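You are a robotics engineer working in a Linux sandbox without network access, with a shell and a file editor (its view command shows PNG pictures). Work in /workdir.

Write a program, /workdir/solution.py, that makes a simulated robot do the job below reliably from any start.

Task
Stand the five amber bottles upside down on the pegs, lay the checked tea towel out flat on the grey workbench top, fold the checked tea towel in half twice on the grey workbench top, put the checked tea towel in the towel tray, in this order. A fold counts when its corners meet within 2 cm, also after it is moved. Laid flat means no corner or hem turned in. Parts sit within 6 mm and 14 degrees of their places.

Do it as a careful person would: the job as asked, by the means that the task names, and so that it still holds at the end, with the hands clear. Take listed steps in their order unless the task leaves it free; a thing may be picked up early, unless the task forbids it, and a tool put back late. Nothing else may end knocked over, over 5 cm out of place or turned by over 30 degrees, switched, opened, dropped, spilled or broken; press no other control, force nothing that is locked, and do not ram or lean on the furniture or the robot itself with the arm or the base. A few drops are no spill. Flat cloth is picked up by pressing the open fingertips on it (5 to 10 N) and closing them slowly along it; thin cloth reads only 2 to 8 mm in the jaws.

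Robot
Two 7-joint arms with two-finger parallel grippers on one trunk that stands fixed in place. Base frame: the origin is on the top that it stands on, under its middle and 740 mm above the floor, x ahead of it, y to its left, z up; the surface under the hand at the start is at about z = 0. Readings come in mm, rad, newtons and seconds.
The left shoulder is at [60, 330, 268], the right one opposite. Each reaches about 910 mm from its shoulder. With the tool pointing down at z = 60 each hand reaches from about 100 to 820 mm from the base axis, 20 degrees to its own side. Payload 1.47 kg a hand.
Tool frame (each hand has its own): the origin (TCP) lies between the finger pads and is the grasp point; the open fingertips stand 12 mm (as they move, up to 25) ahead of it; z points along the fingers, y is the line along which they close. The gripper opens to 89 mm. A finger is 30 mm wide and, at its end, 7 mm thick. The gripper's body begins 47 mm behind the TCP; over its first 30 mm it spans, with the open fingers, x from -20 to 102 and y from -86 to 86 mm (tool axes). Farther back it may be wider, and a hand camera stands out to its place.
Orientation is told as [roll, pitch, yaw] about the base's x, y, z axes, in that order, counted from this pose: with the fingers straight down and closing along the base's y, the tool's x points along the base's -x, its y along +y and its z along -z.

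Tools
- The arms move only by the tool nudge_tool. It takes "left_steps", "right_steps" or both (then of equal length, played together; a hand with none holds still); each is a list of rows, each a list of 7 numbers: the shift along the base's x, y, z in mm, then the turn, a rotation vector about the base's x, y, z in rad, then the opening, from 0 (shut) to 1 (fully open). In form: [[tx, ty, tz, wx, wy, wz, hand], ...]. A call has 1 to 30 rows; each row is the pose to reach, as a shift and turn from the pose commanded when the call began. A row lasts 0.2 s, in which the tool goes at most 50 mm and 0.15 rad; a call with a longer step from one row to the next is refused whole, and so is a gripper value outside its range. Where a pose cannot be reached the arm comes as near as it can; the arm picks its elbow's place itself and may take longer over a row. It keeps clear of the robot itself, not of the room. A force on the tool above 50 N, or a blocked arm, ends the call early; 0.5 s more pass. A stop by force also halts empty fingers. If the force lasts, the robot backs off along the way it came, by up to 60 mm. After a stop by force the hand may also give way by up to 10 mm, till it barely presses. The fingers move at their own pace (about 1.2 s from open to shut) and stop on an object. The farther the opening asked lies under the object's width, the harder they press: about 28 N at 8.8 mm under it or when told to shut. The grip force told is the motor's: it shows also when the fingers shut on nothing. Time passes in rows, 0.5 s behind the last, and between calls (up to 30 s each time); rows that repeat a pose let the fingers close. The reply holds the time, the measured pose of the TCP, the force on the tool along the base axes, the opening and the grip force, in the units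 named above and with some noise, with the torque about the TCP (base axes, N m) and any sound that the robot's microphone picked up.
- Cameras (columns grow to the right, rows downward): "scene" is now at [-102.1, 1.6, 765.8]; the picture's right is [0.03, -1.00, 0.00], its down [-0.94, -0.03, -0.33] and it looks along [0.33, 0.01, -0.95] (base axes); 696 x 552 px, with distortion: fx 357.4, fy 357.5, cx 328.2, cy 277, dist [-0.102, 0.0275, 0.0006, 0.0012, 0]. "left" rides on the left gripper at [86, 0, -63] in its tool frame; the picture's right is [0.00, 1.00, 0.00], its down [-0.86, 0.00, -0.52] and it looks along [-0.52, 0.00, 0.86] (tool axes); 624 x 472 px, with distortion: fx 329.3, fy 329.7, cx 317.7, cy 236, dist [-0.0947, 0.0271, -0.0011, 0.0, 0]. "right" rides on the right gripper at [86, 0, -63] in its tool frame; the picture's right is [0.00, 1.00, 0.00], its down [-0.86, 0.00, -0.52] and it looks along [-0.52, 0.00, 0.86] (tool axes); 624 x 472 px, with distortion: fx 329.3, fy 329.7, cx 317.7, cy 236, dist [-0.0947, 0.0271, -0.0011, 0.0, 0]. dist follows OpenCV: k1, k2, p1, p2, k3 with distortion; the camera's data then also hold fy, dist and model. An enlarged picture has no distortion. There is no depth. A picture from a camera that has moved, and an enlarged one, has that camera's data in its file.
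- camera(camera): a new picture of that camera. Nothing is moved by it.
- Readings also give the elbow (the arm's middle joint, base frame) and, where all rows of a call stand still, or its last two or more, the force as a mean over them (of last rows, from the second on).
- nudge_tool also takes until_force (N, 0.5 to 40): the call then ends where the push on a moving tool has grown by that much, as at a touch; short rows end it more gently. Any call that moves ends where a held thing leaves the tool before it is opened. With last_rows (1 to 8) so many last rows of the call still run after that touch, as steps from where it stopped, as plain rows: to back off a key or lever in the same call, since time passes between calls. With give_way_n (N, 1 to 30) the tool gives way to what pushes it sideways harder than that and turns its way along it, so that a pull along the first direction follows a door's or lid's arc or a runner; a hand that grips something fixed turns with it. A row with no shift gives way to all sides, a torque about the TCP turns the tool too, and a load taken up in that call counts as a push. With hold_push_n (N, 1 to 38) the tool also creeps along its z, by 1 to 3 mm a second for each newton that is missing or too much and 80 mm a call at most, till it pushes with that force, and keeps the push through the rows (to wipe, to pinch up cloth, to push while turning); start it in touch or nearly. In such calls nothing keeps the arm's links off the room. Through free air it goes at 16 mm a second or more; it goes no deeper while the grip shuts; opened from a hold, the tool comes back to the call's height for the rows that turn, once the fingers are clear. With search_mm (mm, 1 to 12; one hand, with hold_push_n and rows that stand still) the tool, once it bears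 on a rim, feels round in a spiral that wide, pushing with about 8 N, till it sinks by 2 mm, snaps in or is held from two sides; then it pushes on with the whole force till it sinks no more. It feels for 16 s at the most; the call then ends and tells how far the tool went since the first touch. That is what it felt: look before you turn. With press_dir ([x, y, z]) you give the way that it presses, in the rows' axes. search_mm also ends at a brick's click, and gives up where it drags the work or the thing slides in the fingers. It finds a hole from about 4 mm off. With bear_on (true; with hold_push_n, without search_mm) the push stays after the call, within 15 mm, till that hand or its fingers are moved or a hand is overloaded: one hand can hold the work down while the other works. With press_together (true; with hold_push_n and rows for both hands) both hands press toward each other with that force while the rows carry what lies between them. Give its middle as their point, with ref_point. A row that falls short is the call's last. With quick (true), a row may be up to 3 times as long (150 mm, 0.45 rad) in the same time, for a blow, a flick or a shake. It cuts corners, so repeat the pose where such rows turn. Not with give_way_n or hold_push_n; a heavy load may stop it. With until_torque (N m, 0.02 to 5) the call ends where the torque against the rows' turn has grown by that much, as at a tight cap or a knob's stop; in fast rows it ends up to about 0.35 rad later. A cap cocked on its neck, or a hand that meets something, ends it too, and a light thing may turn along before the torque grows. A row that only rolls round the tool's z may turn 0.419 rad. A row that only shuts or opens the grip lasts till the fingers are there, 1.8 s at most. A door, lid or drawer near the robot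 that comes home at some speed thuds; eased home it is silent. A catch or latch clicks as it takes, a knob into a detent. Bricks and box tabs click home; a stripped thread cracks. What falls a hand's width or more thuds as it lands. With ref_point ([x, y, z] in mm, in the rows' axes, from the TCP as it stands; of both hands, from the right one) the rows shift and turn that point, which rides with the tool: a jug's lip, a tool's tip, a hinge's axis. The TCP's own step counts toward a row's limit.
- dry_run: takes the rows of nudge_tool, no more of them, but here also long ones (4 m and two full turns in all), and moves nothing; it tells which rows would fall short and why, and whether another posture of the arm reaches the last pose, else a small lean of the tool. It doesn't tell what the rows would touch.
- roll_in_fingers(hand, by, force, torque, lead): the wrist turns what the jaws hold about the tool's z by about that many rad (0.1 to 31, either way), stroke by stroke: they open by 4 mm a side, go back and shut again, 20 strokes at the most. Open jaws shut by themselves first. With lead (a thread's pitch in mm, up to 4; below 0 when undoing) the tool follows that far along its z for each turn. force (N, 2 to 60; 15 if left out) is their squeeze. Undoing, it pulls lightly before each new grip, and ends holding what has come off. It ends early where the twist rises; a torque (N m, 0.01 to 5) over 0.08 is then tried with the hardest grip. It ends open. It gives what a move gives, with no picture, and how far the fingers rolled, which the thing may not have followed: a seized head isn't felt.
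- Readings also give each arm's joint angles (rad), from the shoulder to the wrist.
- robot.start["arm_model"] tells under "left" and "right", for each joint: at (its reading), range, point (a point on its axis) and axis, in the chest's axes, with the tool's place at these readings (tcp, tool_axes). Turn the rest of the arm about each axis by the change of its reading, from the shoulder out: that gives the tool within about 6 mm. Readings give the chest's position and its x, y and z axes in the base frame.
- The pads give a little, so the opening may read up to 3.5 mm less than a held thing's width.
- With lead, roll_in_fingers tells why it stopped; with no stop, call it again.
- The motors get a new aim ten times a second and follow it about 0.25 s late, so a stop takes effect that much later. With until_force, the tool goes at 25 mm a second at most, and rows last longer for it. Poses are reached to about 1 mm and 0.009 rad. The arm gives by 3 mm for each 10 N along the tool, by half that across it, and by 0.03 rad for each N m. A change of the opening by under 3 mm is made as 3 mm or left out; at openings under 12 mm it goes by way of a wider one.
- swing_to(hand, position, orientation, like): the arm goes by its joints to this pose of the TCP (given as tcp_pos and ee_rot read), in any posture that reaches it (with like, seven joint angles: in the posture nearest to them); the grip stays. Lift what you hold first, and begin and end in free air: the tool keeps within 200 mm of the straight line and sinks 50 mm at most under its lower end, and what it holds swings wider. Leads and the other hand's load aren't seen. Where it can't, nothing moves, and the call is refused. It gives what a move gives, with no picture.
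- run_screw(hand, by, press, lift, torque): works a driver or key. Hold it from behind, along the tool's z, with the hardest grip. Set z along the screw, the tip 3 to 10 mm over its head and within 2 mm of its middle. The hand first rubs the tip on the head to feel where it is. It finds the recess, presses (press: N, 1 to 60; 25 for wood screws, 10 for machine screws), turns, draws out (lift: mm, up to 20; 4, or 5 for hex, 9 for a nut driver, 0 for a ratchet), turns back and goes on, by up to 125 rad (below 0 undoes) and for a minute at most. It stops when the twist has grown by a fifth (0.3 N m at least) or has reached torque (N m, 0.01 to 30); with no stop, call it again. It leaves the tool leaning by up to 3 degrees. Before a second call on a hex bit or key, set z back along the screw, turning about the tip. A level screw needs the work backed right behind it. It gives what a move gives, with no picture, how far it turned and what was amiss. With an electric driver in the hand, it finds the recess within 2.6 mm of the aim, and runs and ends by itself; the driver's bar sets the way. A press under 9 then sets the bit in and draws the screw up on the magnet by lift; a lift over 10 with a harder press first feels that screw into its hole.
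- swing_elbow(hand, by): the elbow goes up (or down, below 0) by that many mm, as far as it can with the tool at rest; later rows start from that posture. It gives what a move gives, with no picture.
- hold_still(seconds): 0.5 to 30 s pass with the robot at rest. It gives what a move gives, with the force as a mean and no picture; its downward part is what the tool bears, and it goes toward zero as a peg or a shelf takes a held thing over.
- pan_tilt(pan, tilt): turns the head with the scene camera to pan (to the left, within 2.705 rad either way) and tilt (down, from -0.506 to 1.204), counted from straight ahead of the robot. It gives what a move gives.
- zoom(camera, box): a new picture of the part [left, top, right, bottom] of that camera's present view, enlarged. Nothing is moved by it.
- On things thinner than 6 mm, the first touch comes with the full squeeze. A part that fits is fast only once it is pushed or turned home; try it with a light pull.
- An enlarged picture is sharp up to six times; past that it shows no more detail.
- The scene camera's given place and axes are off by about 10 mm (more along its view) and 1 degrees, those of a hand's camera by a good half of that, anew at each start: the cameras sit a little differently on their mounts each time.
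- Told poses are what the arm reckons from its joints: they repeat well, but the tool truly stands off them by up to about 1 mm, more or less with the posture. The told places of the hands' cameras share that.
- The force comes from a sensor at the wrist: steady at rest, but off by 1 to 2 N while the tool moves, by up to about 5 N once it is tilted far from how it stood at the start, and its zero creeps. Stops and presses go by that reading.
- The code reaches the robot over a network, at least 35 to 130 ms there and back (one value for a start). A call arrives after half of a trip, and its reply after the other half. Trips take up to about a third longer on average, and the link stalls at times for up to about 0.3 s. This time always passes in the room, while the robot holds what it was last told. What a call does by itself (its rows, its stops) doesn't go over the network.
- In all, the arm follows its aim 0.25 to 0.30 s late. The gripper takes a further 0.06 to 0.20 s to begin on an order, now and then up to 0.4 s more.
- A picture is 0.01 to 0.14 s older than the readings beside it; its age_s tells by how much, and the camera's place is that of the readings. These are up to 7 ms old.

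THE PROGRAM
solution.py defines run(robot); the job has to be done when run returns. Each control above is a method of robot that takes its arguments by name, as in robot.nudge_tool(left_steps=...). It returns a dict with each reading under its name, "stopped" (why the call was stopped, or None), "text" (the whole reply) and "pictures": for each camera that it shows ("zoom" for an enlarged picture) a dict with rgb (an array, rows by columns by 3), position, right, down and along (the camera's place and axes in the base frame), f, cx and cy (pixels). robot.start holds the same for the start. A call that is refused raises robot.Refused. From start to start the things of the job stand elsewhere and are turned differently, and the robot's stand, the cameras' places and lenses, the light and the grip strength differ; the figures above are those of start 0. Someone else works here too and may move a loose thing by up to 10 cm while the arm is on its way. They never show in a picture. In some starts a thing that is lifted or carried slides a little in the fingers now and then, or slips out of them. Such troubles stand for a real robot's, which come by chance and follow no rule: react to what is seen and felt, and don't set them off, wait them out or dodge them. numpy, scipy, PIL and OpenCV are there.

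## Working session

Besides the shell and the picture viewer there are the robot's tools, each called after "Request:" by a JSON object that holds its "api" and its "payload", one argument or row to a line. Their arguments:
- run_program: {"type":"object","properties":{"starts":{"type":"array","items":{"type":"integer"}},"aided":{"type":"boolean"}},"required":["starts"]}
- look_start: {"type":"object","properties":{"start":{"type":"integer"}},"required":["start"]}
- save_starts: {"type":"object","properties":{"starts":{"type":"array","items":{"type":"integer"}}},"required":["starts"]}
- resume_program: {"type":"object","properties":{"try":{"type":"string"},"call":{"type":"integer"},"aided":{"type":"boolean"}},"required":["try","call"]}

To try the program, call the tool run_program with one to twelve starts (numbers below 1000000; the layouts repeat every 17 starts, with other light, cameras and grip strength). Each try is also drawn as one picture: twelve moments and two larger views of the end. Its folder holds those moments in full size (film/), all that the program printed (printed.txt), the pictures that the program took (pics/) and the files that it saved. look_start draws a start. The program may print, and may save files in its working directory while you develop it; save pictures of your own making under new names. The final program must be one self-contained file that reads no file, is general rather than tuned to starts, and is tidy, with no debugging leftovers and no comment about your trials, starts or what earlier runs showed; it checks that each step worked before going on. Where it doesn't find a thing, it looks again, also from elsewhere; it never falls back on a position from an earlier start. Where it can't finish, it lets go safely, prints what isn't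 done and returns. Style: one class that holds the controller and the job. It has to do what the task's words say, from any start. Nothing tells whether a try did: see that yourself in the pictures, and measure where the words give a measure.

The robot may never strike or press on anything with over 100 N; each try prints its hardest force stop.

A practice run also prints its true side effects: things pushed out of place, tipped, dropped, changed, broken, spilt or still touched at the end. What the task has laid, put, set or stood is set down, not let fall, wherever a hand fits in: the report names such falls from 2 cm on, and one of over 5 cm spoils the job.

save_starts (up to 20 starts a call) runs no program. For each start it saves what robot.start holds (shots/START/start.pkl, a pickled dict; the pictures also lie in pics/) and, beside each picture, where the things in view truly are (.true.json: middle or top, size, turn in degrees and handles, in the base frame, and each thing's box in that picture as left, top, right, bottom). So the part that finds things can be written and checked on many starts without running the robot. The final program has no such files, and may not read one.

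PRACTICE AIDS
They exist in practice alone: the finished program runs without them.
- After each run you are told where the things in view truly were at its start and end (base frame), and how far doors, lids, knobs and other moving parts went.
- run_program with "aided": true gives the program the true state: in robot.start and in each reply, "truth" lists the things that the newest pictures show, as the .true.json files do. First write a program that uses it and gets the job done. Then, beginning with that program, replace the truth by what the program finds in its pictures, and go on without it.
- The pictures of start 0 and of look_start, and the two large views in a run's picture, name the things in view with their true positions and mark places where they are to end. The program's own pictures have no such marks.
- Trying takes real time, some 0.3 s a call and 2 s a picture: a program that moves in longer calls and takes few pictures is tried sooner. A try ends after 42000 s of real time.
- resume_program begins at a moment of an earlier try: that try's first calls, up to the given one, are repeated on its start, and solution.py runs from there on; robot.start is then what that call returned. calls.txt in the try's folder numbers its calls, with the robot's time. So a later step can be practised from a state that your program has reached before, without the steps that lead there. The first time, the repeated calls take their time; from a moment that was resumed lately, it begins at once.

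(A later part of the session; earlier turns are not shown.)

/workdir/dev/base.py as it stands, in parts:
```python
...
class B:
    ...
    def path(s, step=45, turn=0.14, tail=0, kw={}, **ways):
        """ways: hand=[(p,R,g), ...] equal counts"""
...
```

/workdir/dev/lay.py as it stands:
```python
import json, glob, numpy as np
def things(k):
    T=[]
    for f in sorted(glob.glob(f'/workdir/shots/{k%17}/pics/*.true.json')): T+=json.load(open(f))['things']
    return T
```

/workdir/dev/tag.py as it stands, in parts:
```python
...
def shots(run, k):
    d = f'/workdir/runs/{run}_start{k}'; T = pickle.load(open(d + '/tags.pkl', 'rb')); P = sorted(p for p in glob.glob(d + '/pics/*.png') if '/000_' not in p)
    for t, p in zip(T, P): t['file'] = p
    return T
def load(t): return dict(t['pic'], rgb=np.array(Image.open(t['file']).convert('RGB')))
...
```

```bash
cd /workdir; cat dev/e10.py; cat dev/kin.py; cat /tmp/mk.py; cat dev/tag.py
```

```text
def box(b, pts):
    c = b.r.start['pictures']['scene']; d = np.array(pts, float) - c['position']; uv = np.c_[c['cx'] + c['f'] * (d @ c['right']) / (d @ c['along']), c['cy'] + c['f'] * (d @ c['down']) / (d @ c['along'])]
    return [int(v) for v in (*np.maximum(uv.min(0), 0), *np.minimum(uv.max(0), [695, 551]))]
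def survey(b, yc):
    r = np.array(b.thing('rack')['centre'][:2]); B = np.mean([t['centre'][:2] for t in b.truth if 'bottle' in t['name']], 0); c = (r * .6 + B * .4)
    b.move(left=at('left', [440, 330, 320], .8, 1), right=at('right', [430, -90 + min(0, yc), 330], 1.4, 1))
    b.cam('scene', 'scene'); b.zoom('scene', box(b, [[x, B[1] + y, z] for x in (120, 540) for y in (-190, 190) for z in (0, 90)]), 'bottles')
    b.zoom('scene', box(b, [[x, B[1] + 400 + y, 0] for x in (120, 420) for y in (-190, 190)]), 'heap')
    for y in (1.4, PI, 4.9):
        b.move(right=at('right', [*(c + vec(y + PI) * 45 + [20, 0]), 250], y, 1), tail=1); b.cam('right', 'hand%.0f' % y)
def pair(b, pts, a, s, yaw, step=25, tail=0):
    """both hands side by side; the line from right to left has angle a + 90 degrees"""
    return b.path(step=step, tail=tail, **{h: [at(h, [*(np.array(q[:2]) + SG[h] * vec(a + PI / 2) * s / 2), q[2]], yaw[h] + a) for q in pts] for h in HH})
def job(b):
    k = b.start_no(); yc = b.yc = YC[k]; 
    i = [13, 9, 5, 3, 2, 7, 12, 0, 1, 8, 11, 14].index(k)
    survey(b, yc); b.cam('scene')
    w3, out3 = [(54, 2), (72, 2), (64, -14), (56, -24)][i % 4]; b.say('w3', w3, out3)
    s = to_short_side(b, yc, w3, out3)
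    if s > 290: return
    both(b, [(570, 330), (400, 160, .2), (300, 110, .3), (200, 80, .2), (145, 50, .1)], yc, s, .45)
    opening(b, HH, 60)
    b.path(**{h: [at(h, [380, yc + SG[h] * 150, 250], SG[h] * .6, None), at(h, [470, yc + SG[h] * 270, 320], SG[h] * 1.6, None)] for h in HH})
    b.shot('flat'); c = b.corners()
    far = sorted(np.argsort(-c[:, 0])[:2], key=lambda j: -c[j][1]); near = sorted(np.argsort(c[:, 0])[:2], key=lambda j: -c[j][1])
    if np.linalg.norm(c[far[0]] - c[far[1]]) < 280 or c[far][:, 0].min() < 400: return
    ey = unit(c[far[0]][:2] - c[far[1]][:2]); ex = unit(np.array([ey[1], -ey[0]]) + unit(c[far, :2].sum(0) - c[near, :2].sum(0))); ey = np.array([-ex[1], ex[0]]); a0 = ang(ex)
    m = c[far, :2].mean(0) - ex * 225; w = [44, 36, 50][i % 3]; b.say('w1', w)
    F = 'right' if yc > 0 else 'left'; N = other(F); turn = -SG[F] * PI / 2; Y = PI - turn; s = 264
    sg = -SG[F]
    for h in HH: swing(b, h, [400, yc + SG[h] * 200, 260], Y)
    pinch(b, high=150, **{h: (m + SG[h] * ey * s / 2, a0 + Y, w, [0, 0]) for h in HH})
    pair(b, [(*m, 150), (370, yc, 262)], 0, s, dict(left=Y, right=Y), 30)
    def turned(t, y, z): return {h: at(h, np.array([370, y, z]) + SG[h] * s / 2 * np.r_[vec(t + PI / 2), 0], Y + t, 0, (.12 if h == F else .05) * abs(t / turn)) for h in HH}
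    W = [turned(turn * f, yc - sg * 115 * f ** 2, 262) for f in (.25, .5, .75, 1)]
    b.path(step=40, tail=2, **{h: [q[h] for q in W] for h in HH}); b.shot('hang1', True)
    W = [turned(turn, yc - sg * 113, 238), turned(turn, yc - sg * 75, 212), turned(turn, yc + sg * 20, 120), turned(turn, yc + sg * 105, 36)]
    b.path(step=25, **{h: [q[h] for q in W] for h in HH})
    opening(b, HH, 56)
    b.move(**{F: at(F, [500, yc + SG[F] * 130, 270], PI, None), N: at(N, [330, yc + SG[N] * 170, 250], PI, None)})
    Q = -sg * PI / 2
    for h in (F, N): swing(b, h, [470, yc + SG[h] * 270, 320], Q)
    b.shot('fold1'); c = b.corners()
    if np.ptp(c[:, 1]) > 90: return
    o = np.argsort(c[:, 0]); A = c[o[:2], :2].mean(0); Bf = c[o[2:], :2].mean(0); ex = unit(Bf - A); ey = np.array([-ex[1], ex[0]]) * sg; a0 = ang(ex); m = (A + Bf) / 2
    V = ['A', 'C', 'B', 'D', 'E', 'C', 'A', 'B', 'C', 'A', 'D', 'E'][i]; b.say('fold2', V); YY = dict(left=Q, right=Q); ym = yc + 5
    if V in 'ABE':
        w = 84 if V != 'E' else 56; P = {N: (m + ey * 206, a0 + Q, w, [0, 0]), F: (m + ey * 18, a0 + Q, w, [0, 0])}; s = 188
        if V == 'E':
            P[F] = (m + ey * 19 - ex * 8, a0 + PI, 44, [0, 0]); YY[F] = PI; s = 180; P[N] = (m + ey * 212, a0 + Q, w, [0, 0])
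        pinch(b, high=150, f=dict(A=4, B=14, E=7)[V], n=dict(A=1, B=8, E=3)[V], **P); b.cam(F, 'p2'); b.tw('p2')
        c0 = m + ey * 112
        pair(b, [(*c0, 110), (310, ym, 180)], 0, s, YY, 25, 1); b.shot('hang2', True)
        pair(b, [(315, ym, 160), (365, ym, 135), (490, ym, 38)], 0, s, YY, 20)
        opening(b, HH, 66)
    else:
        w = 52; P = {N: (Bf + ey * 206 - ex * (w / 2 - 3), a0 + Q, w, [0, 0])}; s = 186
        if V == 'D': P[F] = (Bf + ey * 14 - ex * (w / 2 - 3), a0 + Q, w, [0, 0])
        else: P[F] = (Bf + vec(a0 + sg * PI * .75) * (w / 2 - 2), a0 + Q * 1.5, w, [0, 0]); YY[F] = Q * 1.5; s = 178
        pinch(b, high=150, **P); b.cam(F, 'p2'); b.tw('p2')
        pair(b, [(450, ym, 170), (470, ym, 310)], 0, s, YY, 30, 2)
        pair(b, [(465, ym, 285), (420, ym, 255), (325, ym, 165)], 0, s, YY, 22)
        b.shot('half'); c = b.corners(); T = c[o[:2], :2].mean(0); tip = c[o[2:], :2].mean(0); p = b.pose(F)[0][:2]
        goal = T - (tip - p) - (np.array([18., -18 * sg]) if V == 'C' else np.array([22., 0])); goal = goal + [0, sg * s / 2]
        pair(b, [(goal[0] - 25, goal[1], 70), (*goal, 33)], 0, s, YY, 20)
        b.cam(F, 'over'); b.tw('over')
        opening(b, HH, 66)
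    park(b, yc); b.shot('fold2'); c = b.corners(); o = c[:, :2].mean(0)
    b.zoom('scene', box(b, [[o[0] + x, o[1] + y, 0] for x in (-90, 90) for y in (-70, 110)]), 'stack')
    if np.linalg.norm(c[:, :2] - o, axis=1).max() > 70: return
    b.cam('scene'); T = b.thing('tray', 'top'); t = np.array(T['top'][:2]); ta = np.radians(T['yaw'] - 90)
    K = ['spine', 'side'][[0, 1, 1, 0, 1, 0, 1, 0, 1, 0, 1, 0][i]]; b.say('carry', K); d = 1 if V in 'ABE' else -1; YY = dict(left=Q, right=Q)
    if K == 'spine': e = o[0] + d * 152; w = 76
    else: d = -d; e = d * (d * c[:, 0]).max(); w = 64
    x = e - d * (w / 2 - 8); s = 188
    pinch(b, high=150, **{F: ([x, o[1] + sg * 16], Q, w, [0, 0]), N: ([x, o[1] + sg * (16 + s)], Q, w, [0, 0])}); b.say('held', b.last['left_gripper_width'], b.last['right_gripper_width'])
    u = vec(ta) * d
    pair(b, [(x - d * 30, o[1] + sg * 110, 110), (x - d * 70, o[1] + sg * 110, 195)], 0, s, YY, 25)
    def over(pts, step, tail=0): b.path(step=step, tail=tail, **{h: [(np.r_[t + u * a + SG[h] * vec(ta + PI / 2) * s / 2, z], lean(Q + ta, *dict(left=([-1, 0], np.interp(t[0] + u[0] * a, [210, 300, 380], [.6, .3, .1])), right=([0.1, 1], np.interp(t[1], [230, 430], [.15, .5])))[h]), 0) for a, z in pts] for h in HH})
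    over([(-90, 195)], 35, 2); b.shot('hang3', True)
    over([(-90, 160), (-50, 130), (65, 42)], 20)
    opening(b, HH, 60)
    b.move(right=at('right', [430, -100, 300], Q, None), left=at('left', [420, 560, 250], Q, None))
    swing(b, 'left', [330, 640, 200], PI)
    b.yc = t[1]; b.shot('tray')
import numpy as np, pickle
from scipy.spatial.transform import Rotation as Rot
class Arm:
    def __init__(s, m, chest):
        s.at = np.array(m['at']); s.lim = np.array(m['range']); s.pt = np.array(m['point']) + chest; s.ax = np.array(m['axis'])
        s.ax /= np.linalg.norm(s.ax, axis=1)[:, None]
        s.tcp = np.array(m['tcp']) + chest; s.R = Rot.from_matrix(np.array(m['tool_axes']).T).as_matrix()
    def fk(s, q):
        R = np.eye(3); t = np.zeros(3); P = []; A = []
        for p, a, d in zip(s.pt, s.ax, q - s.at):
            P.append(R @ p + t); A.append(R @ a)
            K = np.array([[0, -a[2], a[1]], [a[2], 0, -a[0]], [-a[1], a[0], 0]]); M = np.eye(3) + np.sin(d) * K + (1 - np.cos(d)) * K @ K
            t = R @ (p - M @ p) + t; R = R @ M
        return R @ s.tcp + t, R @ s.R, np.array(P), np.array(A)
    def ik(s, q, p, R, W=np.ones(7)):
        q = np.array(q, float)
        for i in range(60):
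            t, M, P, A = s.fk(q)
            e = np.r_[(p - t) / 300, Rot.from_matrix(R @ M.T).as_rotvec()]
            if np.abs(e).max() < 1e-3: break
            J = np.vstack([np.cross(A, t - P).T / 300, A.T]) * W
            free = np.ones(7)
            for _ in range(2):
                Jf = J * free
                d = W * free * (Jf.T @ np.linalg.solve(Jf @ Jf.T + 1e-3 * np.eye(6), e))
                hit = ((q + d < s.lim[:, 0] + .02) & (d < 0)) | ((q + d > s.lim[:, 1] - .02) & (d > 0))
                if not hit.any(): break
                free[hit] = 0
            q = np.clip(q + d * min(1, 0.1 / np.abs(d).max()), s.lim[:, 0], s.lim[:, 1])
        return q, np.linalg.norm(e[:3]) * 300, np.linalg.norm(e[3:])
def seg_dist(a, b, c, d):
    t = np.linspace(0, 1, 9)[:, None]
    return np.linalg.norm((a + (b - a) * t)[:, None] - (c + (d - c) * t)[None], axis=2).min()
def caps(arm, q):
    t, R, P, A = arm.fk(q); z = R[:, 2]; x = R[:, 0]; y = R[:, 1]
    return [('fing', t + 15 * z, t - 40 * z, 30), ('link', t - 55 * z - 45 * y, t - 55 * z + 45 * y, 25), ('body', t - 85 * z, t - 240 * z, 52), ('cam', t + 86 * x - 63 * z, t + 40 * x - 130 * z, 22), ('wrist', t - 247 * z, P[5], 60), ('fore', P[5], P[3], 60), ('upper', P[3], P[1], 60), ('base', P[1] * [1, 1, 0], P[1], 60)]
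class Mock:
    """kinematics only"""
    class Refused(Exception): pass
    def __init__(s, k, verbose=True):
        s.start = pickle.load(open(f'/workdir/shots/{k}/start.pkl', 'rb')); s.v = verbose
        import json; s.truth = json.load(open(f'/workdir/shots/{k}/pics/000_scene.true.json'))['things']; s.start['truth'] = s.truth
        s.arm = {h: Arm(s.start['arm_model'][h], np.array(s.start['chest position'])) for h in ('left', 'right')}
        s.q = {h: np.array(s.start[h + '_joint angles']) for h in s.arm}; s.w = {h: 88.8 for h in s.arm}; s.t = 0; s.n = 0
    def rep(s, **k):
        r = dict(stopped=None, text='', time=s.t, pictures={}, truth=s.truth)
        for h in s.arm:
            t, R, P, A = s.arm[h].fk(s.q[h])
            r.update({h + '_tcp_pos': t.round(1).tolist(), h + '_ee_rot': Rot.from_matrix(R @ np.diag([-1., 1, -1])).as_euler('xyz').round(3).tolist(), h + '_ft_force': [0, 0, 0], h + '_gripper_width': s.w[h], h + '_elbow': P[3].round().tolist(), h + '_joint angles': s.q[h].round(3).tolist()})
        r.update(k); return r
    def nudge_tool(s, left_steps=None, right_steps=None, **kw):
        s.n += 1; rows = {h: r for h, r in (('left', left_steps), ('right', right_steps)) if r}; org = {h: s.arm[h].fk(s.q[h])[:2] for h in rows}
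        notes = {}; gap = (1e9,); eb = 1e9
        for i in range(len(next(iter(rows.values())))):
            for h in rows:
                r = np.array(rows[h][i]); pr = np.array(rows[h][i - 1]) if i else np.zeros(7)
                if np.linalg.norm(r[:3] - pr[:3]) > (150 if kw.get('quick') else 50) or (Rot.from_rotvec(r[3:6]) * Rot.from_rotvec(pr[3:6]).inv()).magnitude() > 0.15: notes['STEP'] = i
                q0 = s.q[h]; s.q[h], ep, er = s.arm[h].ik(s.q[h], org[h][0] + r[:3], Rot.from_rotvec(r[3:6]).as_matrix() @ org[h][1]); s.w[h] = max(3, r[6] * 88.8)
                if ep > 2 or er > .02: notes.setdefault('SHORT ' + h, (i, round(ep), round(er, 2)))
                if np.abs(s.q[h] - q0).max() > 0.45: notes.setdefault('FAST ' + h, i)
                if (np.minimum(s.q[h] - s.arm[h].lim[:, 0], s.arm[h].lim[:, 1] - s.q[h]) < 0.05).any(): notes.setdefault('LIMIT ' + h, (i, int(np.argmin(np.minimum(s.q[h] - s.arm[h].lim[:, 0], s.arm[h].lim[:, 1] - s.q[h]))) + 1))
                eb = min(eb, s.arm[h].fk(s.q[h])[2][3][0])
            gap = min(gap, min((round(seg_dist(a[1], a[2], b[1], b[2]) - a[3] - b[3]), a[0], b[0]) for a in caps(s.arm['left'], s.q['left']) for b in caps(s.arm['right'], s.q['right'])))
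            s.t += 0.2
        s.t += 0.6; r = s.rep()
        if gap[0] < 25: notes['GAP'] = gap
        if eb < -100: notes['ELBOW'] = round(eb)
        if s.v or notes: print(s.n, notes, *[h[0] + str(np.round(r[h + '_tcp_pos']).astype(int).tolist()) + (str(np.round(r[h + '_joint angles'], 2).tolist()) if s.v else '') for h in rows])
        return r
    def camera(s, camera): s.n += 1; return s.rep(pictures={camera: s.start['pictures'][camera]})
    def zoom(s, camera, box): s.n += 1; return s.rep(pictures={'zoom': s.start['pictures'][camera]})
    def hold_still(s, seconds): s.n += 1; return s.rep()
    def pan_tilt(s, **k): s.n += 1; return s.rep()
    def swing_to(s, hand, position, orientation, like):
        s.n += 1; R = Rot.from_euler('xyz', orientation).as_matrix() @ np.diag([-1., 1, -1])
        s.q[hand], ep, er = s.arm[hand].ik(like, np.array(position), R); s.t += 3
        if s.v or ep > 2: print(s.n, 'swing', hand, round(ep), np.round(like, 2), s.q[hand].round(2))
        return s.rep()
import sys, os; sys.path.insert(0, '/workdir/dev'); from kin import *
from lay import things
g = {}; exec(open('/workdir/solution.py').read(), g); os.chdir('/tmp')
B=g['B']; tag=['']
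def tw(s,t=''): tag[0]=t
B.tw=tw; g['stretch']=lambda b,m,r: 480 if m>400 else 265
for k in map(int,sys.argv[2:]):
    yc=g['YC'][k]; j=k%2
    def corners(s):
        t=tag[0]
        if t=='': return np.array([[270,-32-(100 if k in(1,8,11,14) else 0),1],[0,0,0],[0,0,0],[0,0,0.]])
        if t=='tip': return np.array([[0,0,0],[0,0,0],[325,yc+130,0],[0,0,0.]])
        if t=='diag': return np.array([[0,0,0],[420+20*j-10,yc+80,150],[0,0,0],[420,yc-70,170.]])
        if t=='freed': return np.array([[0,0,0],[290,yc+10,0],[0,0,0],[290,yc+10,0.]])
        if t=='flat': return np.array([[72,yc+155,0],[520,yc+155,0],[520,yc-155,0],[72,yc-155,0.]])
        if t=='over': return np.array([[150,yc+155,0],[550,yc+155,0],[550,yc-155,0],[150,yc-155,0.]])
        if t=='fold1': return np.array([[218,yc-105*np.sign(yc),0],[218,yc-105*np.sign(yc),0],[524,yc-105*np.sign(yc),0],[524,yc-105*np.sign(yc),0.]])
        if t=='laid': return np.array([[0,0,0],[300,0,0],[0,0,0],[300,0,0.]])
        if t=='half': return np.array([[450,yc-105*np.sign(yc),0],[450,yc-105*np.sign(yc),0],[325,yc-90*np.sign(yc),0],[325,yc-90*np.sign(yc),0.]])
        if t=='fold2': return np.array([[450 if k in (9,3,7,1,11) else 345,yc-105*np.sign(yc),0.]]*4)
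    B.corners=corners; tag[0]=''
    m=Mock(k, sys.argv[1]=='v'); m.truth=m.start['truth']=things(k); print('--',k); g['run'](m)
"""tag.py run tags(comma) out cols width starts... : montage"""
import sys, glob, pickle, subprocess, numpy as np
from PIL import Image
def shots(run, k):
    d = f'/workdir/runs/{run}_start{k}'; T = pickle.load(open(d + '/tags.pkl', 'rb')); P = sorted(p for p in glob.glob(d + '/pics/*.png') if '/000_' not in p)
    for t, p in zip(T, P): t['file'] = p
    return T
def load(t): return dict(t['pic'], rgb=np.array(Image.open(t['file']).convert('RGB')))
if __name__ == '__main__':
    run, tags, out, cols, w = sys.argv[1:6]; fs = []
    for tag in tags.split(','):
        for k in sys.argv[6:]: fs += [t['file'] for t in shots(run, k) if t['tag'] == tag][-1:]
    subprocess.run(['python3', '/workdir/dev/mont.py', out, cols, w, *fs])
```

```bash
cd /workdir; python3 dev/tag.py 013 bottles /tmp/m1.png 3 640 13 9 12 1 3 8; python3 dev/tag.py 013 hand1,hand3,hand5 /tmp/m2.png 3 624 13 12 1; cat dev/mont.py; python3 - <<'E'
import sys; sys.path.insert(0,'dev')
from tag import *
for k in (13,1):
    T=shots('013',k)
    for t in T[0]['truth']: print({a:b for a,b in t.items() if a!='box'})
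E
```

```text
import sys
from PIL import Image, ImageDraw
out, cols, w = sys.argv[1], int(sys.argv[2]), int(sys.argv[3]); fs = sys.argv[4:]
ims = [Image.open(f).convert('RGB') for f in fs]
ims = [i.resize((w, int(i.height * w / i.width)), Image.LANCZOS) for i in ims]
h = max(i.height for i in ims); rows = (len(ims) + cols - 1) // cols
M = Image.new('RGB', (w * cols, h * rows))
for k, (i, f) in enumerate(zip(ims, fs)):
    ImageDraw.Draw(i).text((3, 3), '/'.join(f.split('/')[-3:]).replace('pics/', '').replace('runs/', '').replace('.png', ''), fill='yellow', font_size=13, stroke_width=1, stroke_fill='black'); M.paste(i, ((k % cols) * w, (k // cols) * h))
M.save(out)
{'name': 'draining rack', 'centre': [227.0, -244.0, 52.0], 'size': [270.0, 70.0, 85.0], 'yaw': -95.0, 'tilt': 0, 'foot_top_z': [9.0, 94.0]}
{'name': 'amber bottle', 'centre': [378.0, -404.0, 27.0], 'size': [36.0, 36.0, 92.0], 'yaw': 82.0, 'tilt': 90, 'foot_top_z': [8.0, 46.0]}
{'name': 'amber bottle', 'centre': [386.0, -350.0, 27.0], 'size': [36.0, 36.0, 92.0], 'yaw': 82.0, 'tilt': 90, 'foot_top_z': [8.0, 46.0]}
{'name': 'amber bottle', 'centre': [393.0, -298.0, 27.0], 'size': [36.0, 36.0, 92.0], 'yaw': 82.0, 'tilt': 90, 'foot_top_z': [8.0, 46.0]}
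{'name': 'amber bottle', 'centre': [401.0, -247.0, 27.0], 'size': [36.0, 36.0, 92.0], 'yaw': 82.0, 'tilt': 90, 'foot_top_z': [8.0, 46.0]}
{'name': 'amber bottle', 'centre': [407.0, -198.0, 27.0], 'size': [36.0, 36.0, 92.0], 'yaw': 82.0, 'tilt': 90, 'foot_top_z': [8.0, 46.0]}
{'name': 'checked tea towel', 'centre': [261.0, 110.0, 19.0], 'corners': [[351.0, 170.0, 11.0], [221.0, 242.0, 10.0], [151.0, 24.0, 6.0], [270.0, -32.0, 1.0]], 'top_z': 79.0, 'own_corners': [[270.0, -32.0, 1.0], [325.0, 89.0, 2.0], [210.0, 199.0, 1.0], [190.0, 66.0, 1.0]], 'lies_open': 0.27}
{'name': 'grey workbench top', 'top': [123.0, 28.0, 0.0], 'size': [1420.0, 810.0], 'yaw': 90.0}
{'name': 'towel tray', 'top': [345.0, 426.0, 4.0], 'size': [242.0, 302.0], 'yaw': 91.0}
{'name': 'towel tray', 'centre': [345.0, 426.0, 13.0], 'size': [250.0, 310.0, 25.0], 'yaw': 91.0, 'tilt': 0, 'foot_top_z': [0.0, 25.0]}
{'name': 'rinsing board', 'centre': [320.0, -289.0, 8.0], 'size': [290.0, 254.0, 16.0], 'yaw': 82.0, 'tilt': 0, 'foot_top_z': [0.0, 16.0]}
{'name': 'draining rack', 'centre': [242.0, -357.0, 49.0], 'size': [270.0, 70.0, 85.0], 'yaw': -90.0, 'tilt': 12, 'foot_top_z': [-1.0, 98.0]}
{'name': 'amber bottle', 'centre': [464.0, -487.0, 27.0], 'size': [36.0, 36.0, 92.0], 'yaw': 91.0, 'tilt': 90, 'foot_top_z': [8.0, 46.0]}
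{'name': 'amber bottle', 'centre': [462.0, -432.0, 27.0], 'size': [36.0, 36.0, 92.0], 'yaw': 91.0, 'tilt': 90, 'foot_top_z': [8.0, 46.0]}
{'name': 'amber bottle', 'centre': [461.0, -380.0, 27.0], 'size': [36.0, 36.0, 92.0], 'yaw': 91.0, 'tilt': 90, 'foot_top_z': [8.0, 46.0]}
{'name': 'amber bottle', 'centre': [460.0, -328.0, 27.0], 'size': [36.0, 36.0, 92.0], 'yaw': 91.0, 'tilt': 90, 'foot_top_z': [8.0, 46.0]}
{'name': 'amber bottle', 'centre': [459.0, -279.0, 27.0], 'size': [36.0, 36.0, 92.0], 'yaw': 91.0, 'tilt': 90, 'foot_top_z': [8.0, 46.0]}
{'name': 'checked tea towel', 'centre': [263.0, 8.0, 21.0], 'corners': [[349.0, 60.0, 11.0], [213.0, 123.0, 25.0], [150.0, -72.0, 12.0], [338.0, -94.0, 9.0]], 'top_z': 81.0, 'own_corners': [[270.0, -131.0, 1.0], [324.0, -11.0, 2.0], [210.0, 95.0, 1.0], [187.0, -40.0, 6.0]], 'lies_open': 0.25}
{'name': 'grey workbench top', 'top': [123.0, -72.0, 0.0], 'size': [1420.0, 810.0], 'yaw': 90.0}
{'name': 'towel tray', 'top': [302.0, 237.0, 4.0], 'size': [242.0, 302.0], 'yaw': 82.0}
{'name': 'towel tray', 'centre': [302.0, 237.0, 13.0], 'size': [250.0, 310.0, 25.0], 'yaw': 82.0, 'tilt': 0, 'foot_top_z': [0.0, 25.0]}
{'name': 'rinsing board', 'centre': [387.0, -383.0, 8.0], 'size': [290.0, 254.0, 16.0], 'yaw': 91.0, 'tilt': 0, 'foot_top_z': [0.0, 16.0]}
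```

View /tmp/m1.png

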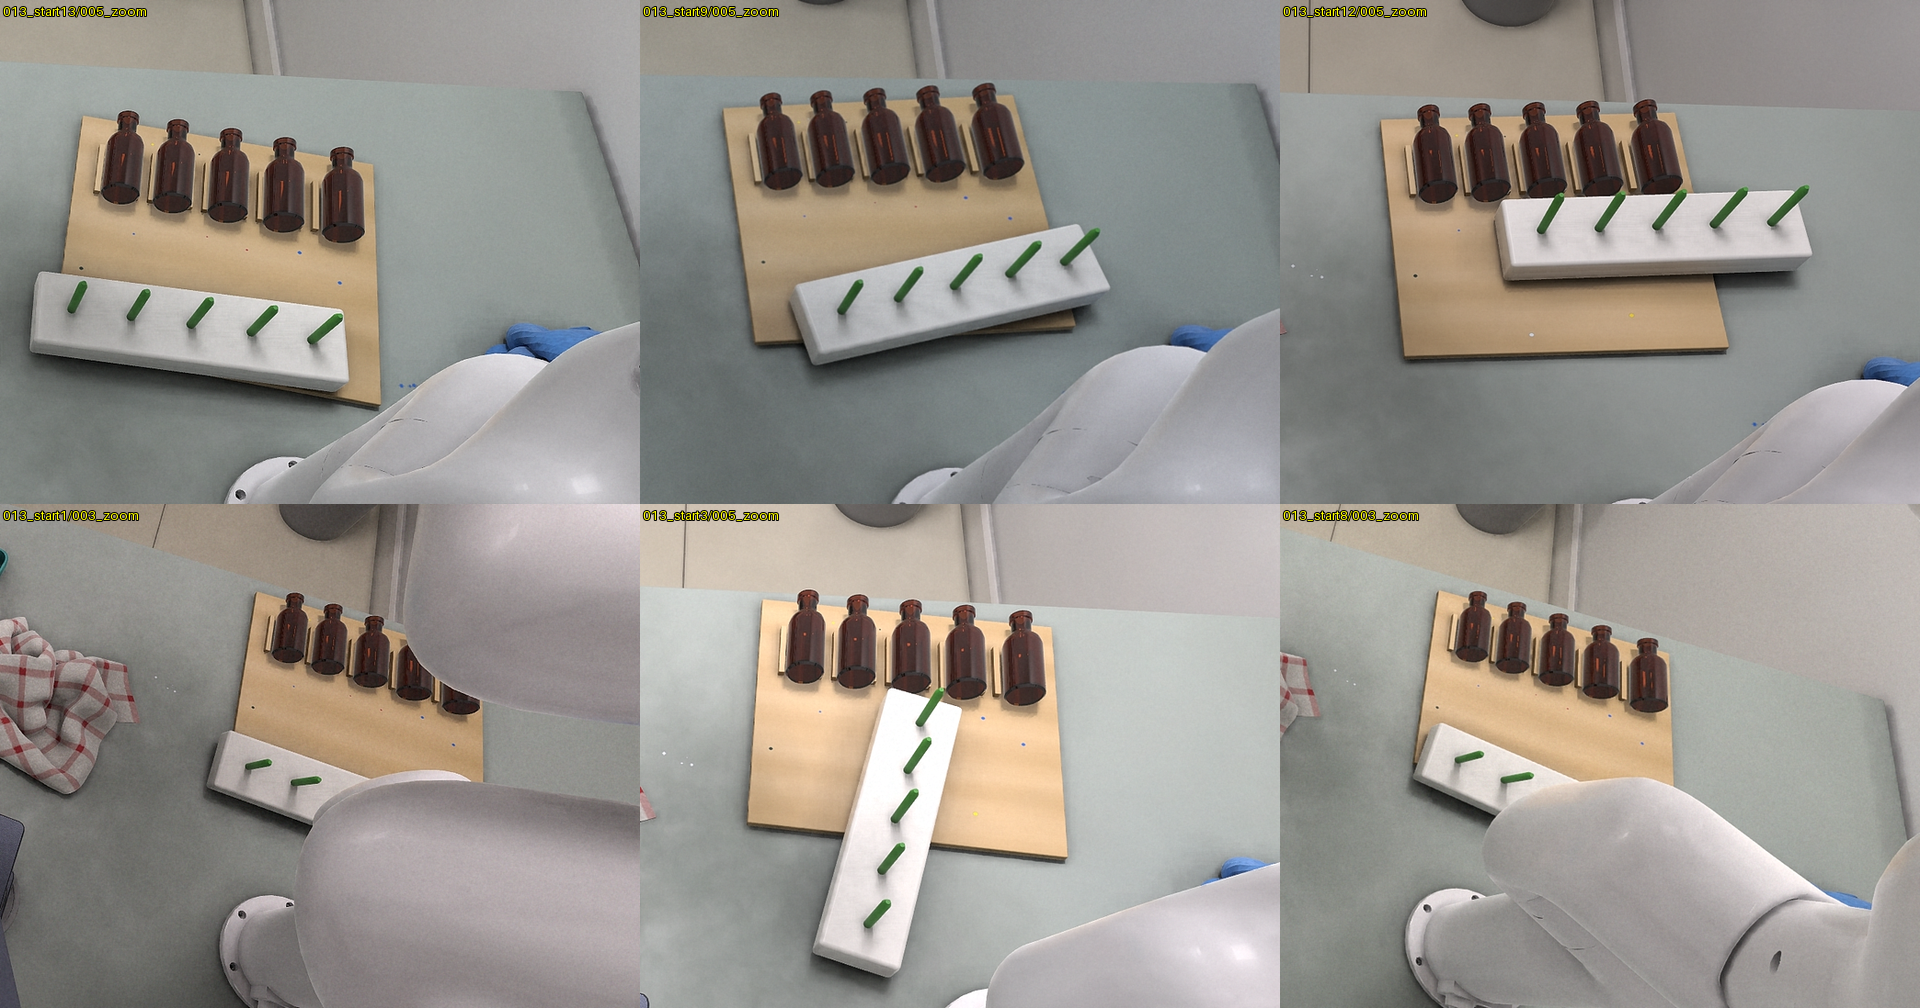

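View /tmp/m2.png

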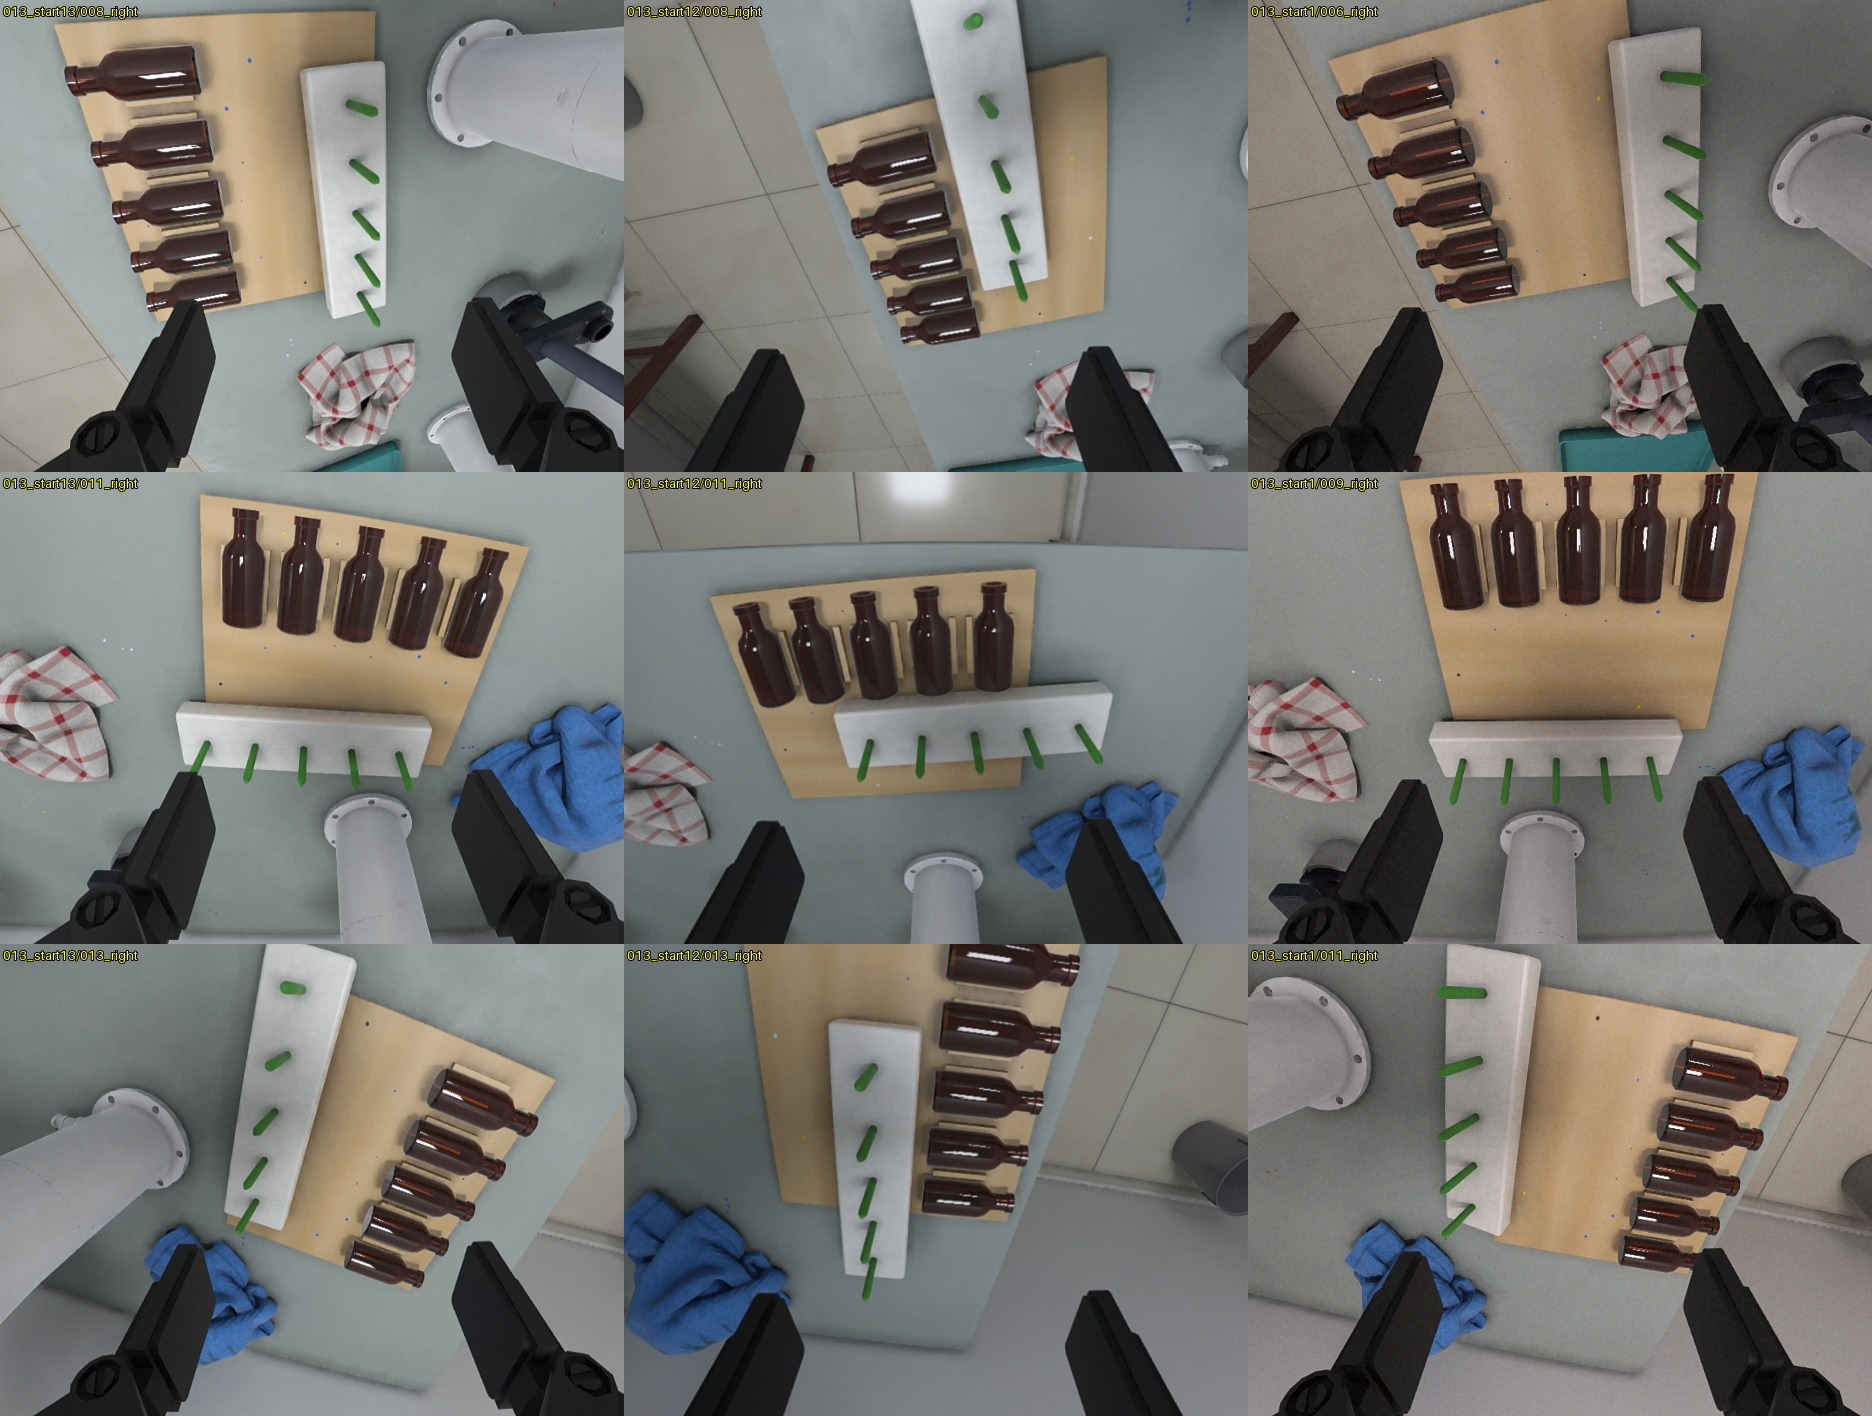

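```bash
cd /workdir; cat > /tmp/a.py <<'E'
import sys,pickle,numpy as np,cv2
from scipy.spatial.transform import Rotation as Rot
from PIL import Image
DOWN=np.diag([-1.,1,-1])
ims=[]
for k in range(17):
    s=pickle.load(open(f'shots/{k}/start.pkl','rb'))
    for h in ('left','right'):
        c=s['pictures'][h]; R=Rot.from_euler('xyz',s[h+'_ee_rot']).as_matrix()@DOWN
        if k<5: print(k,h,(R.T@(np.array(c['position'])-s[h+'_tcp_pos'])).round(1),(R.T@c['along']).round(3),(R.T@c['right']).round(3),c['f'],c['cx'],c['cy'],c['rgb'].shape,s[h+'_gripper_width'])
        if k in(0,1,2): ims.append(cv2.resize((255*(c['rgb'][260:]/255)**.55).astype(np.uint8),None,fx=1.5,fy=1.5,interpolation=cv2.INTER_CUBIC))
print(s['arm_model']['right']['range']); print(s['pictures']['left'].keys())
Image.fromarray(np.vstack([np.hstack(ims[i:i+2]) for i in (0,2,4)])).save('/tmp/m1.png')
E
python3 /tmp/a.py
```

```text
0 left [ 85.9   0.2 -63.3] [-0.517  0.     0.856] [-0.001  1.    -0.001] 329.3 317.7 236.0 (472, 624, 3) 88.8
0 right [ 85.8   0.7 -63.5] [-0.518 -0.001  0.856] [-0.001  1.     0.001] 329.3 317.7 236.0 (472, 624, 3) 88.8
1 left [ 85.7   0.1 -63.1] [-0.517  0.001  0.856] [ 0.     1.    -0.001] 329.3 317.7 236.0 (472, 624, 3) 88.7
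1 right [ 86.1   0.4 -63.3] [-0.517  0.     0.856] [0.002 1.    0.001] 329.3 317.7 236.0 (472, 624, 3) 88.7
2 left [ 86.3   0.5 -63. ] [-0.518 -0.     0.855] [-0.001  1.    -0.   ] 329.3 317.7 236.0 (472, 624, 3) 88.8
2 right [ 86.9   0.3 -63.6] [-0.518  0.001  0.856] [ 0.001  1.    -0.   ] 329.3 317.7 236.0 (472, 624, 3) 88.8
3 left [ 86.2  -0.2 -63.2] [-0.517 -0.     0.856] [-0.001  1.     0.   ] 329.3 317.7 236.0 (472, 624, 3) 88.9
3 right [ 85.3  -0.4 -63.8] [-0.518  0.     0.856] [ 0.001  1.    -0.   ] 329.3 317.7 236.0 (472, 624, 3) 88.9
4 left [ 85.6  -0.3 -63.2] [-0.516  0.001  0.856] [-0.     1.    -0.001] 329.3 317.7 236.0 (472, 624, 3) 88.8
4 right [ 85.7   0.9 -63.7] [-0.518 -0.001  0.855] [-0.     1.     0.001] 329.3 317.7 236.0 (472, 624, 3) 88.8
[[-3.05433, 3.05433], [-2.02458, 2.05949], [-3.05433, 3.05433], [-0.05236, 3.15905], [-3.05433, 3.05433], [-1.65806, 3.10669], [-3.05433, 3.05433]]
dict_keys(['position', 'right', 'down', 'along', 'f', 'cx', 'cy', 'fy', 'dist', 'model', 'age_s', 'rgb'])
```

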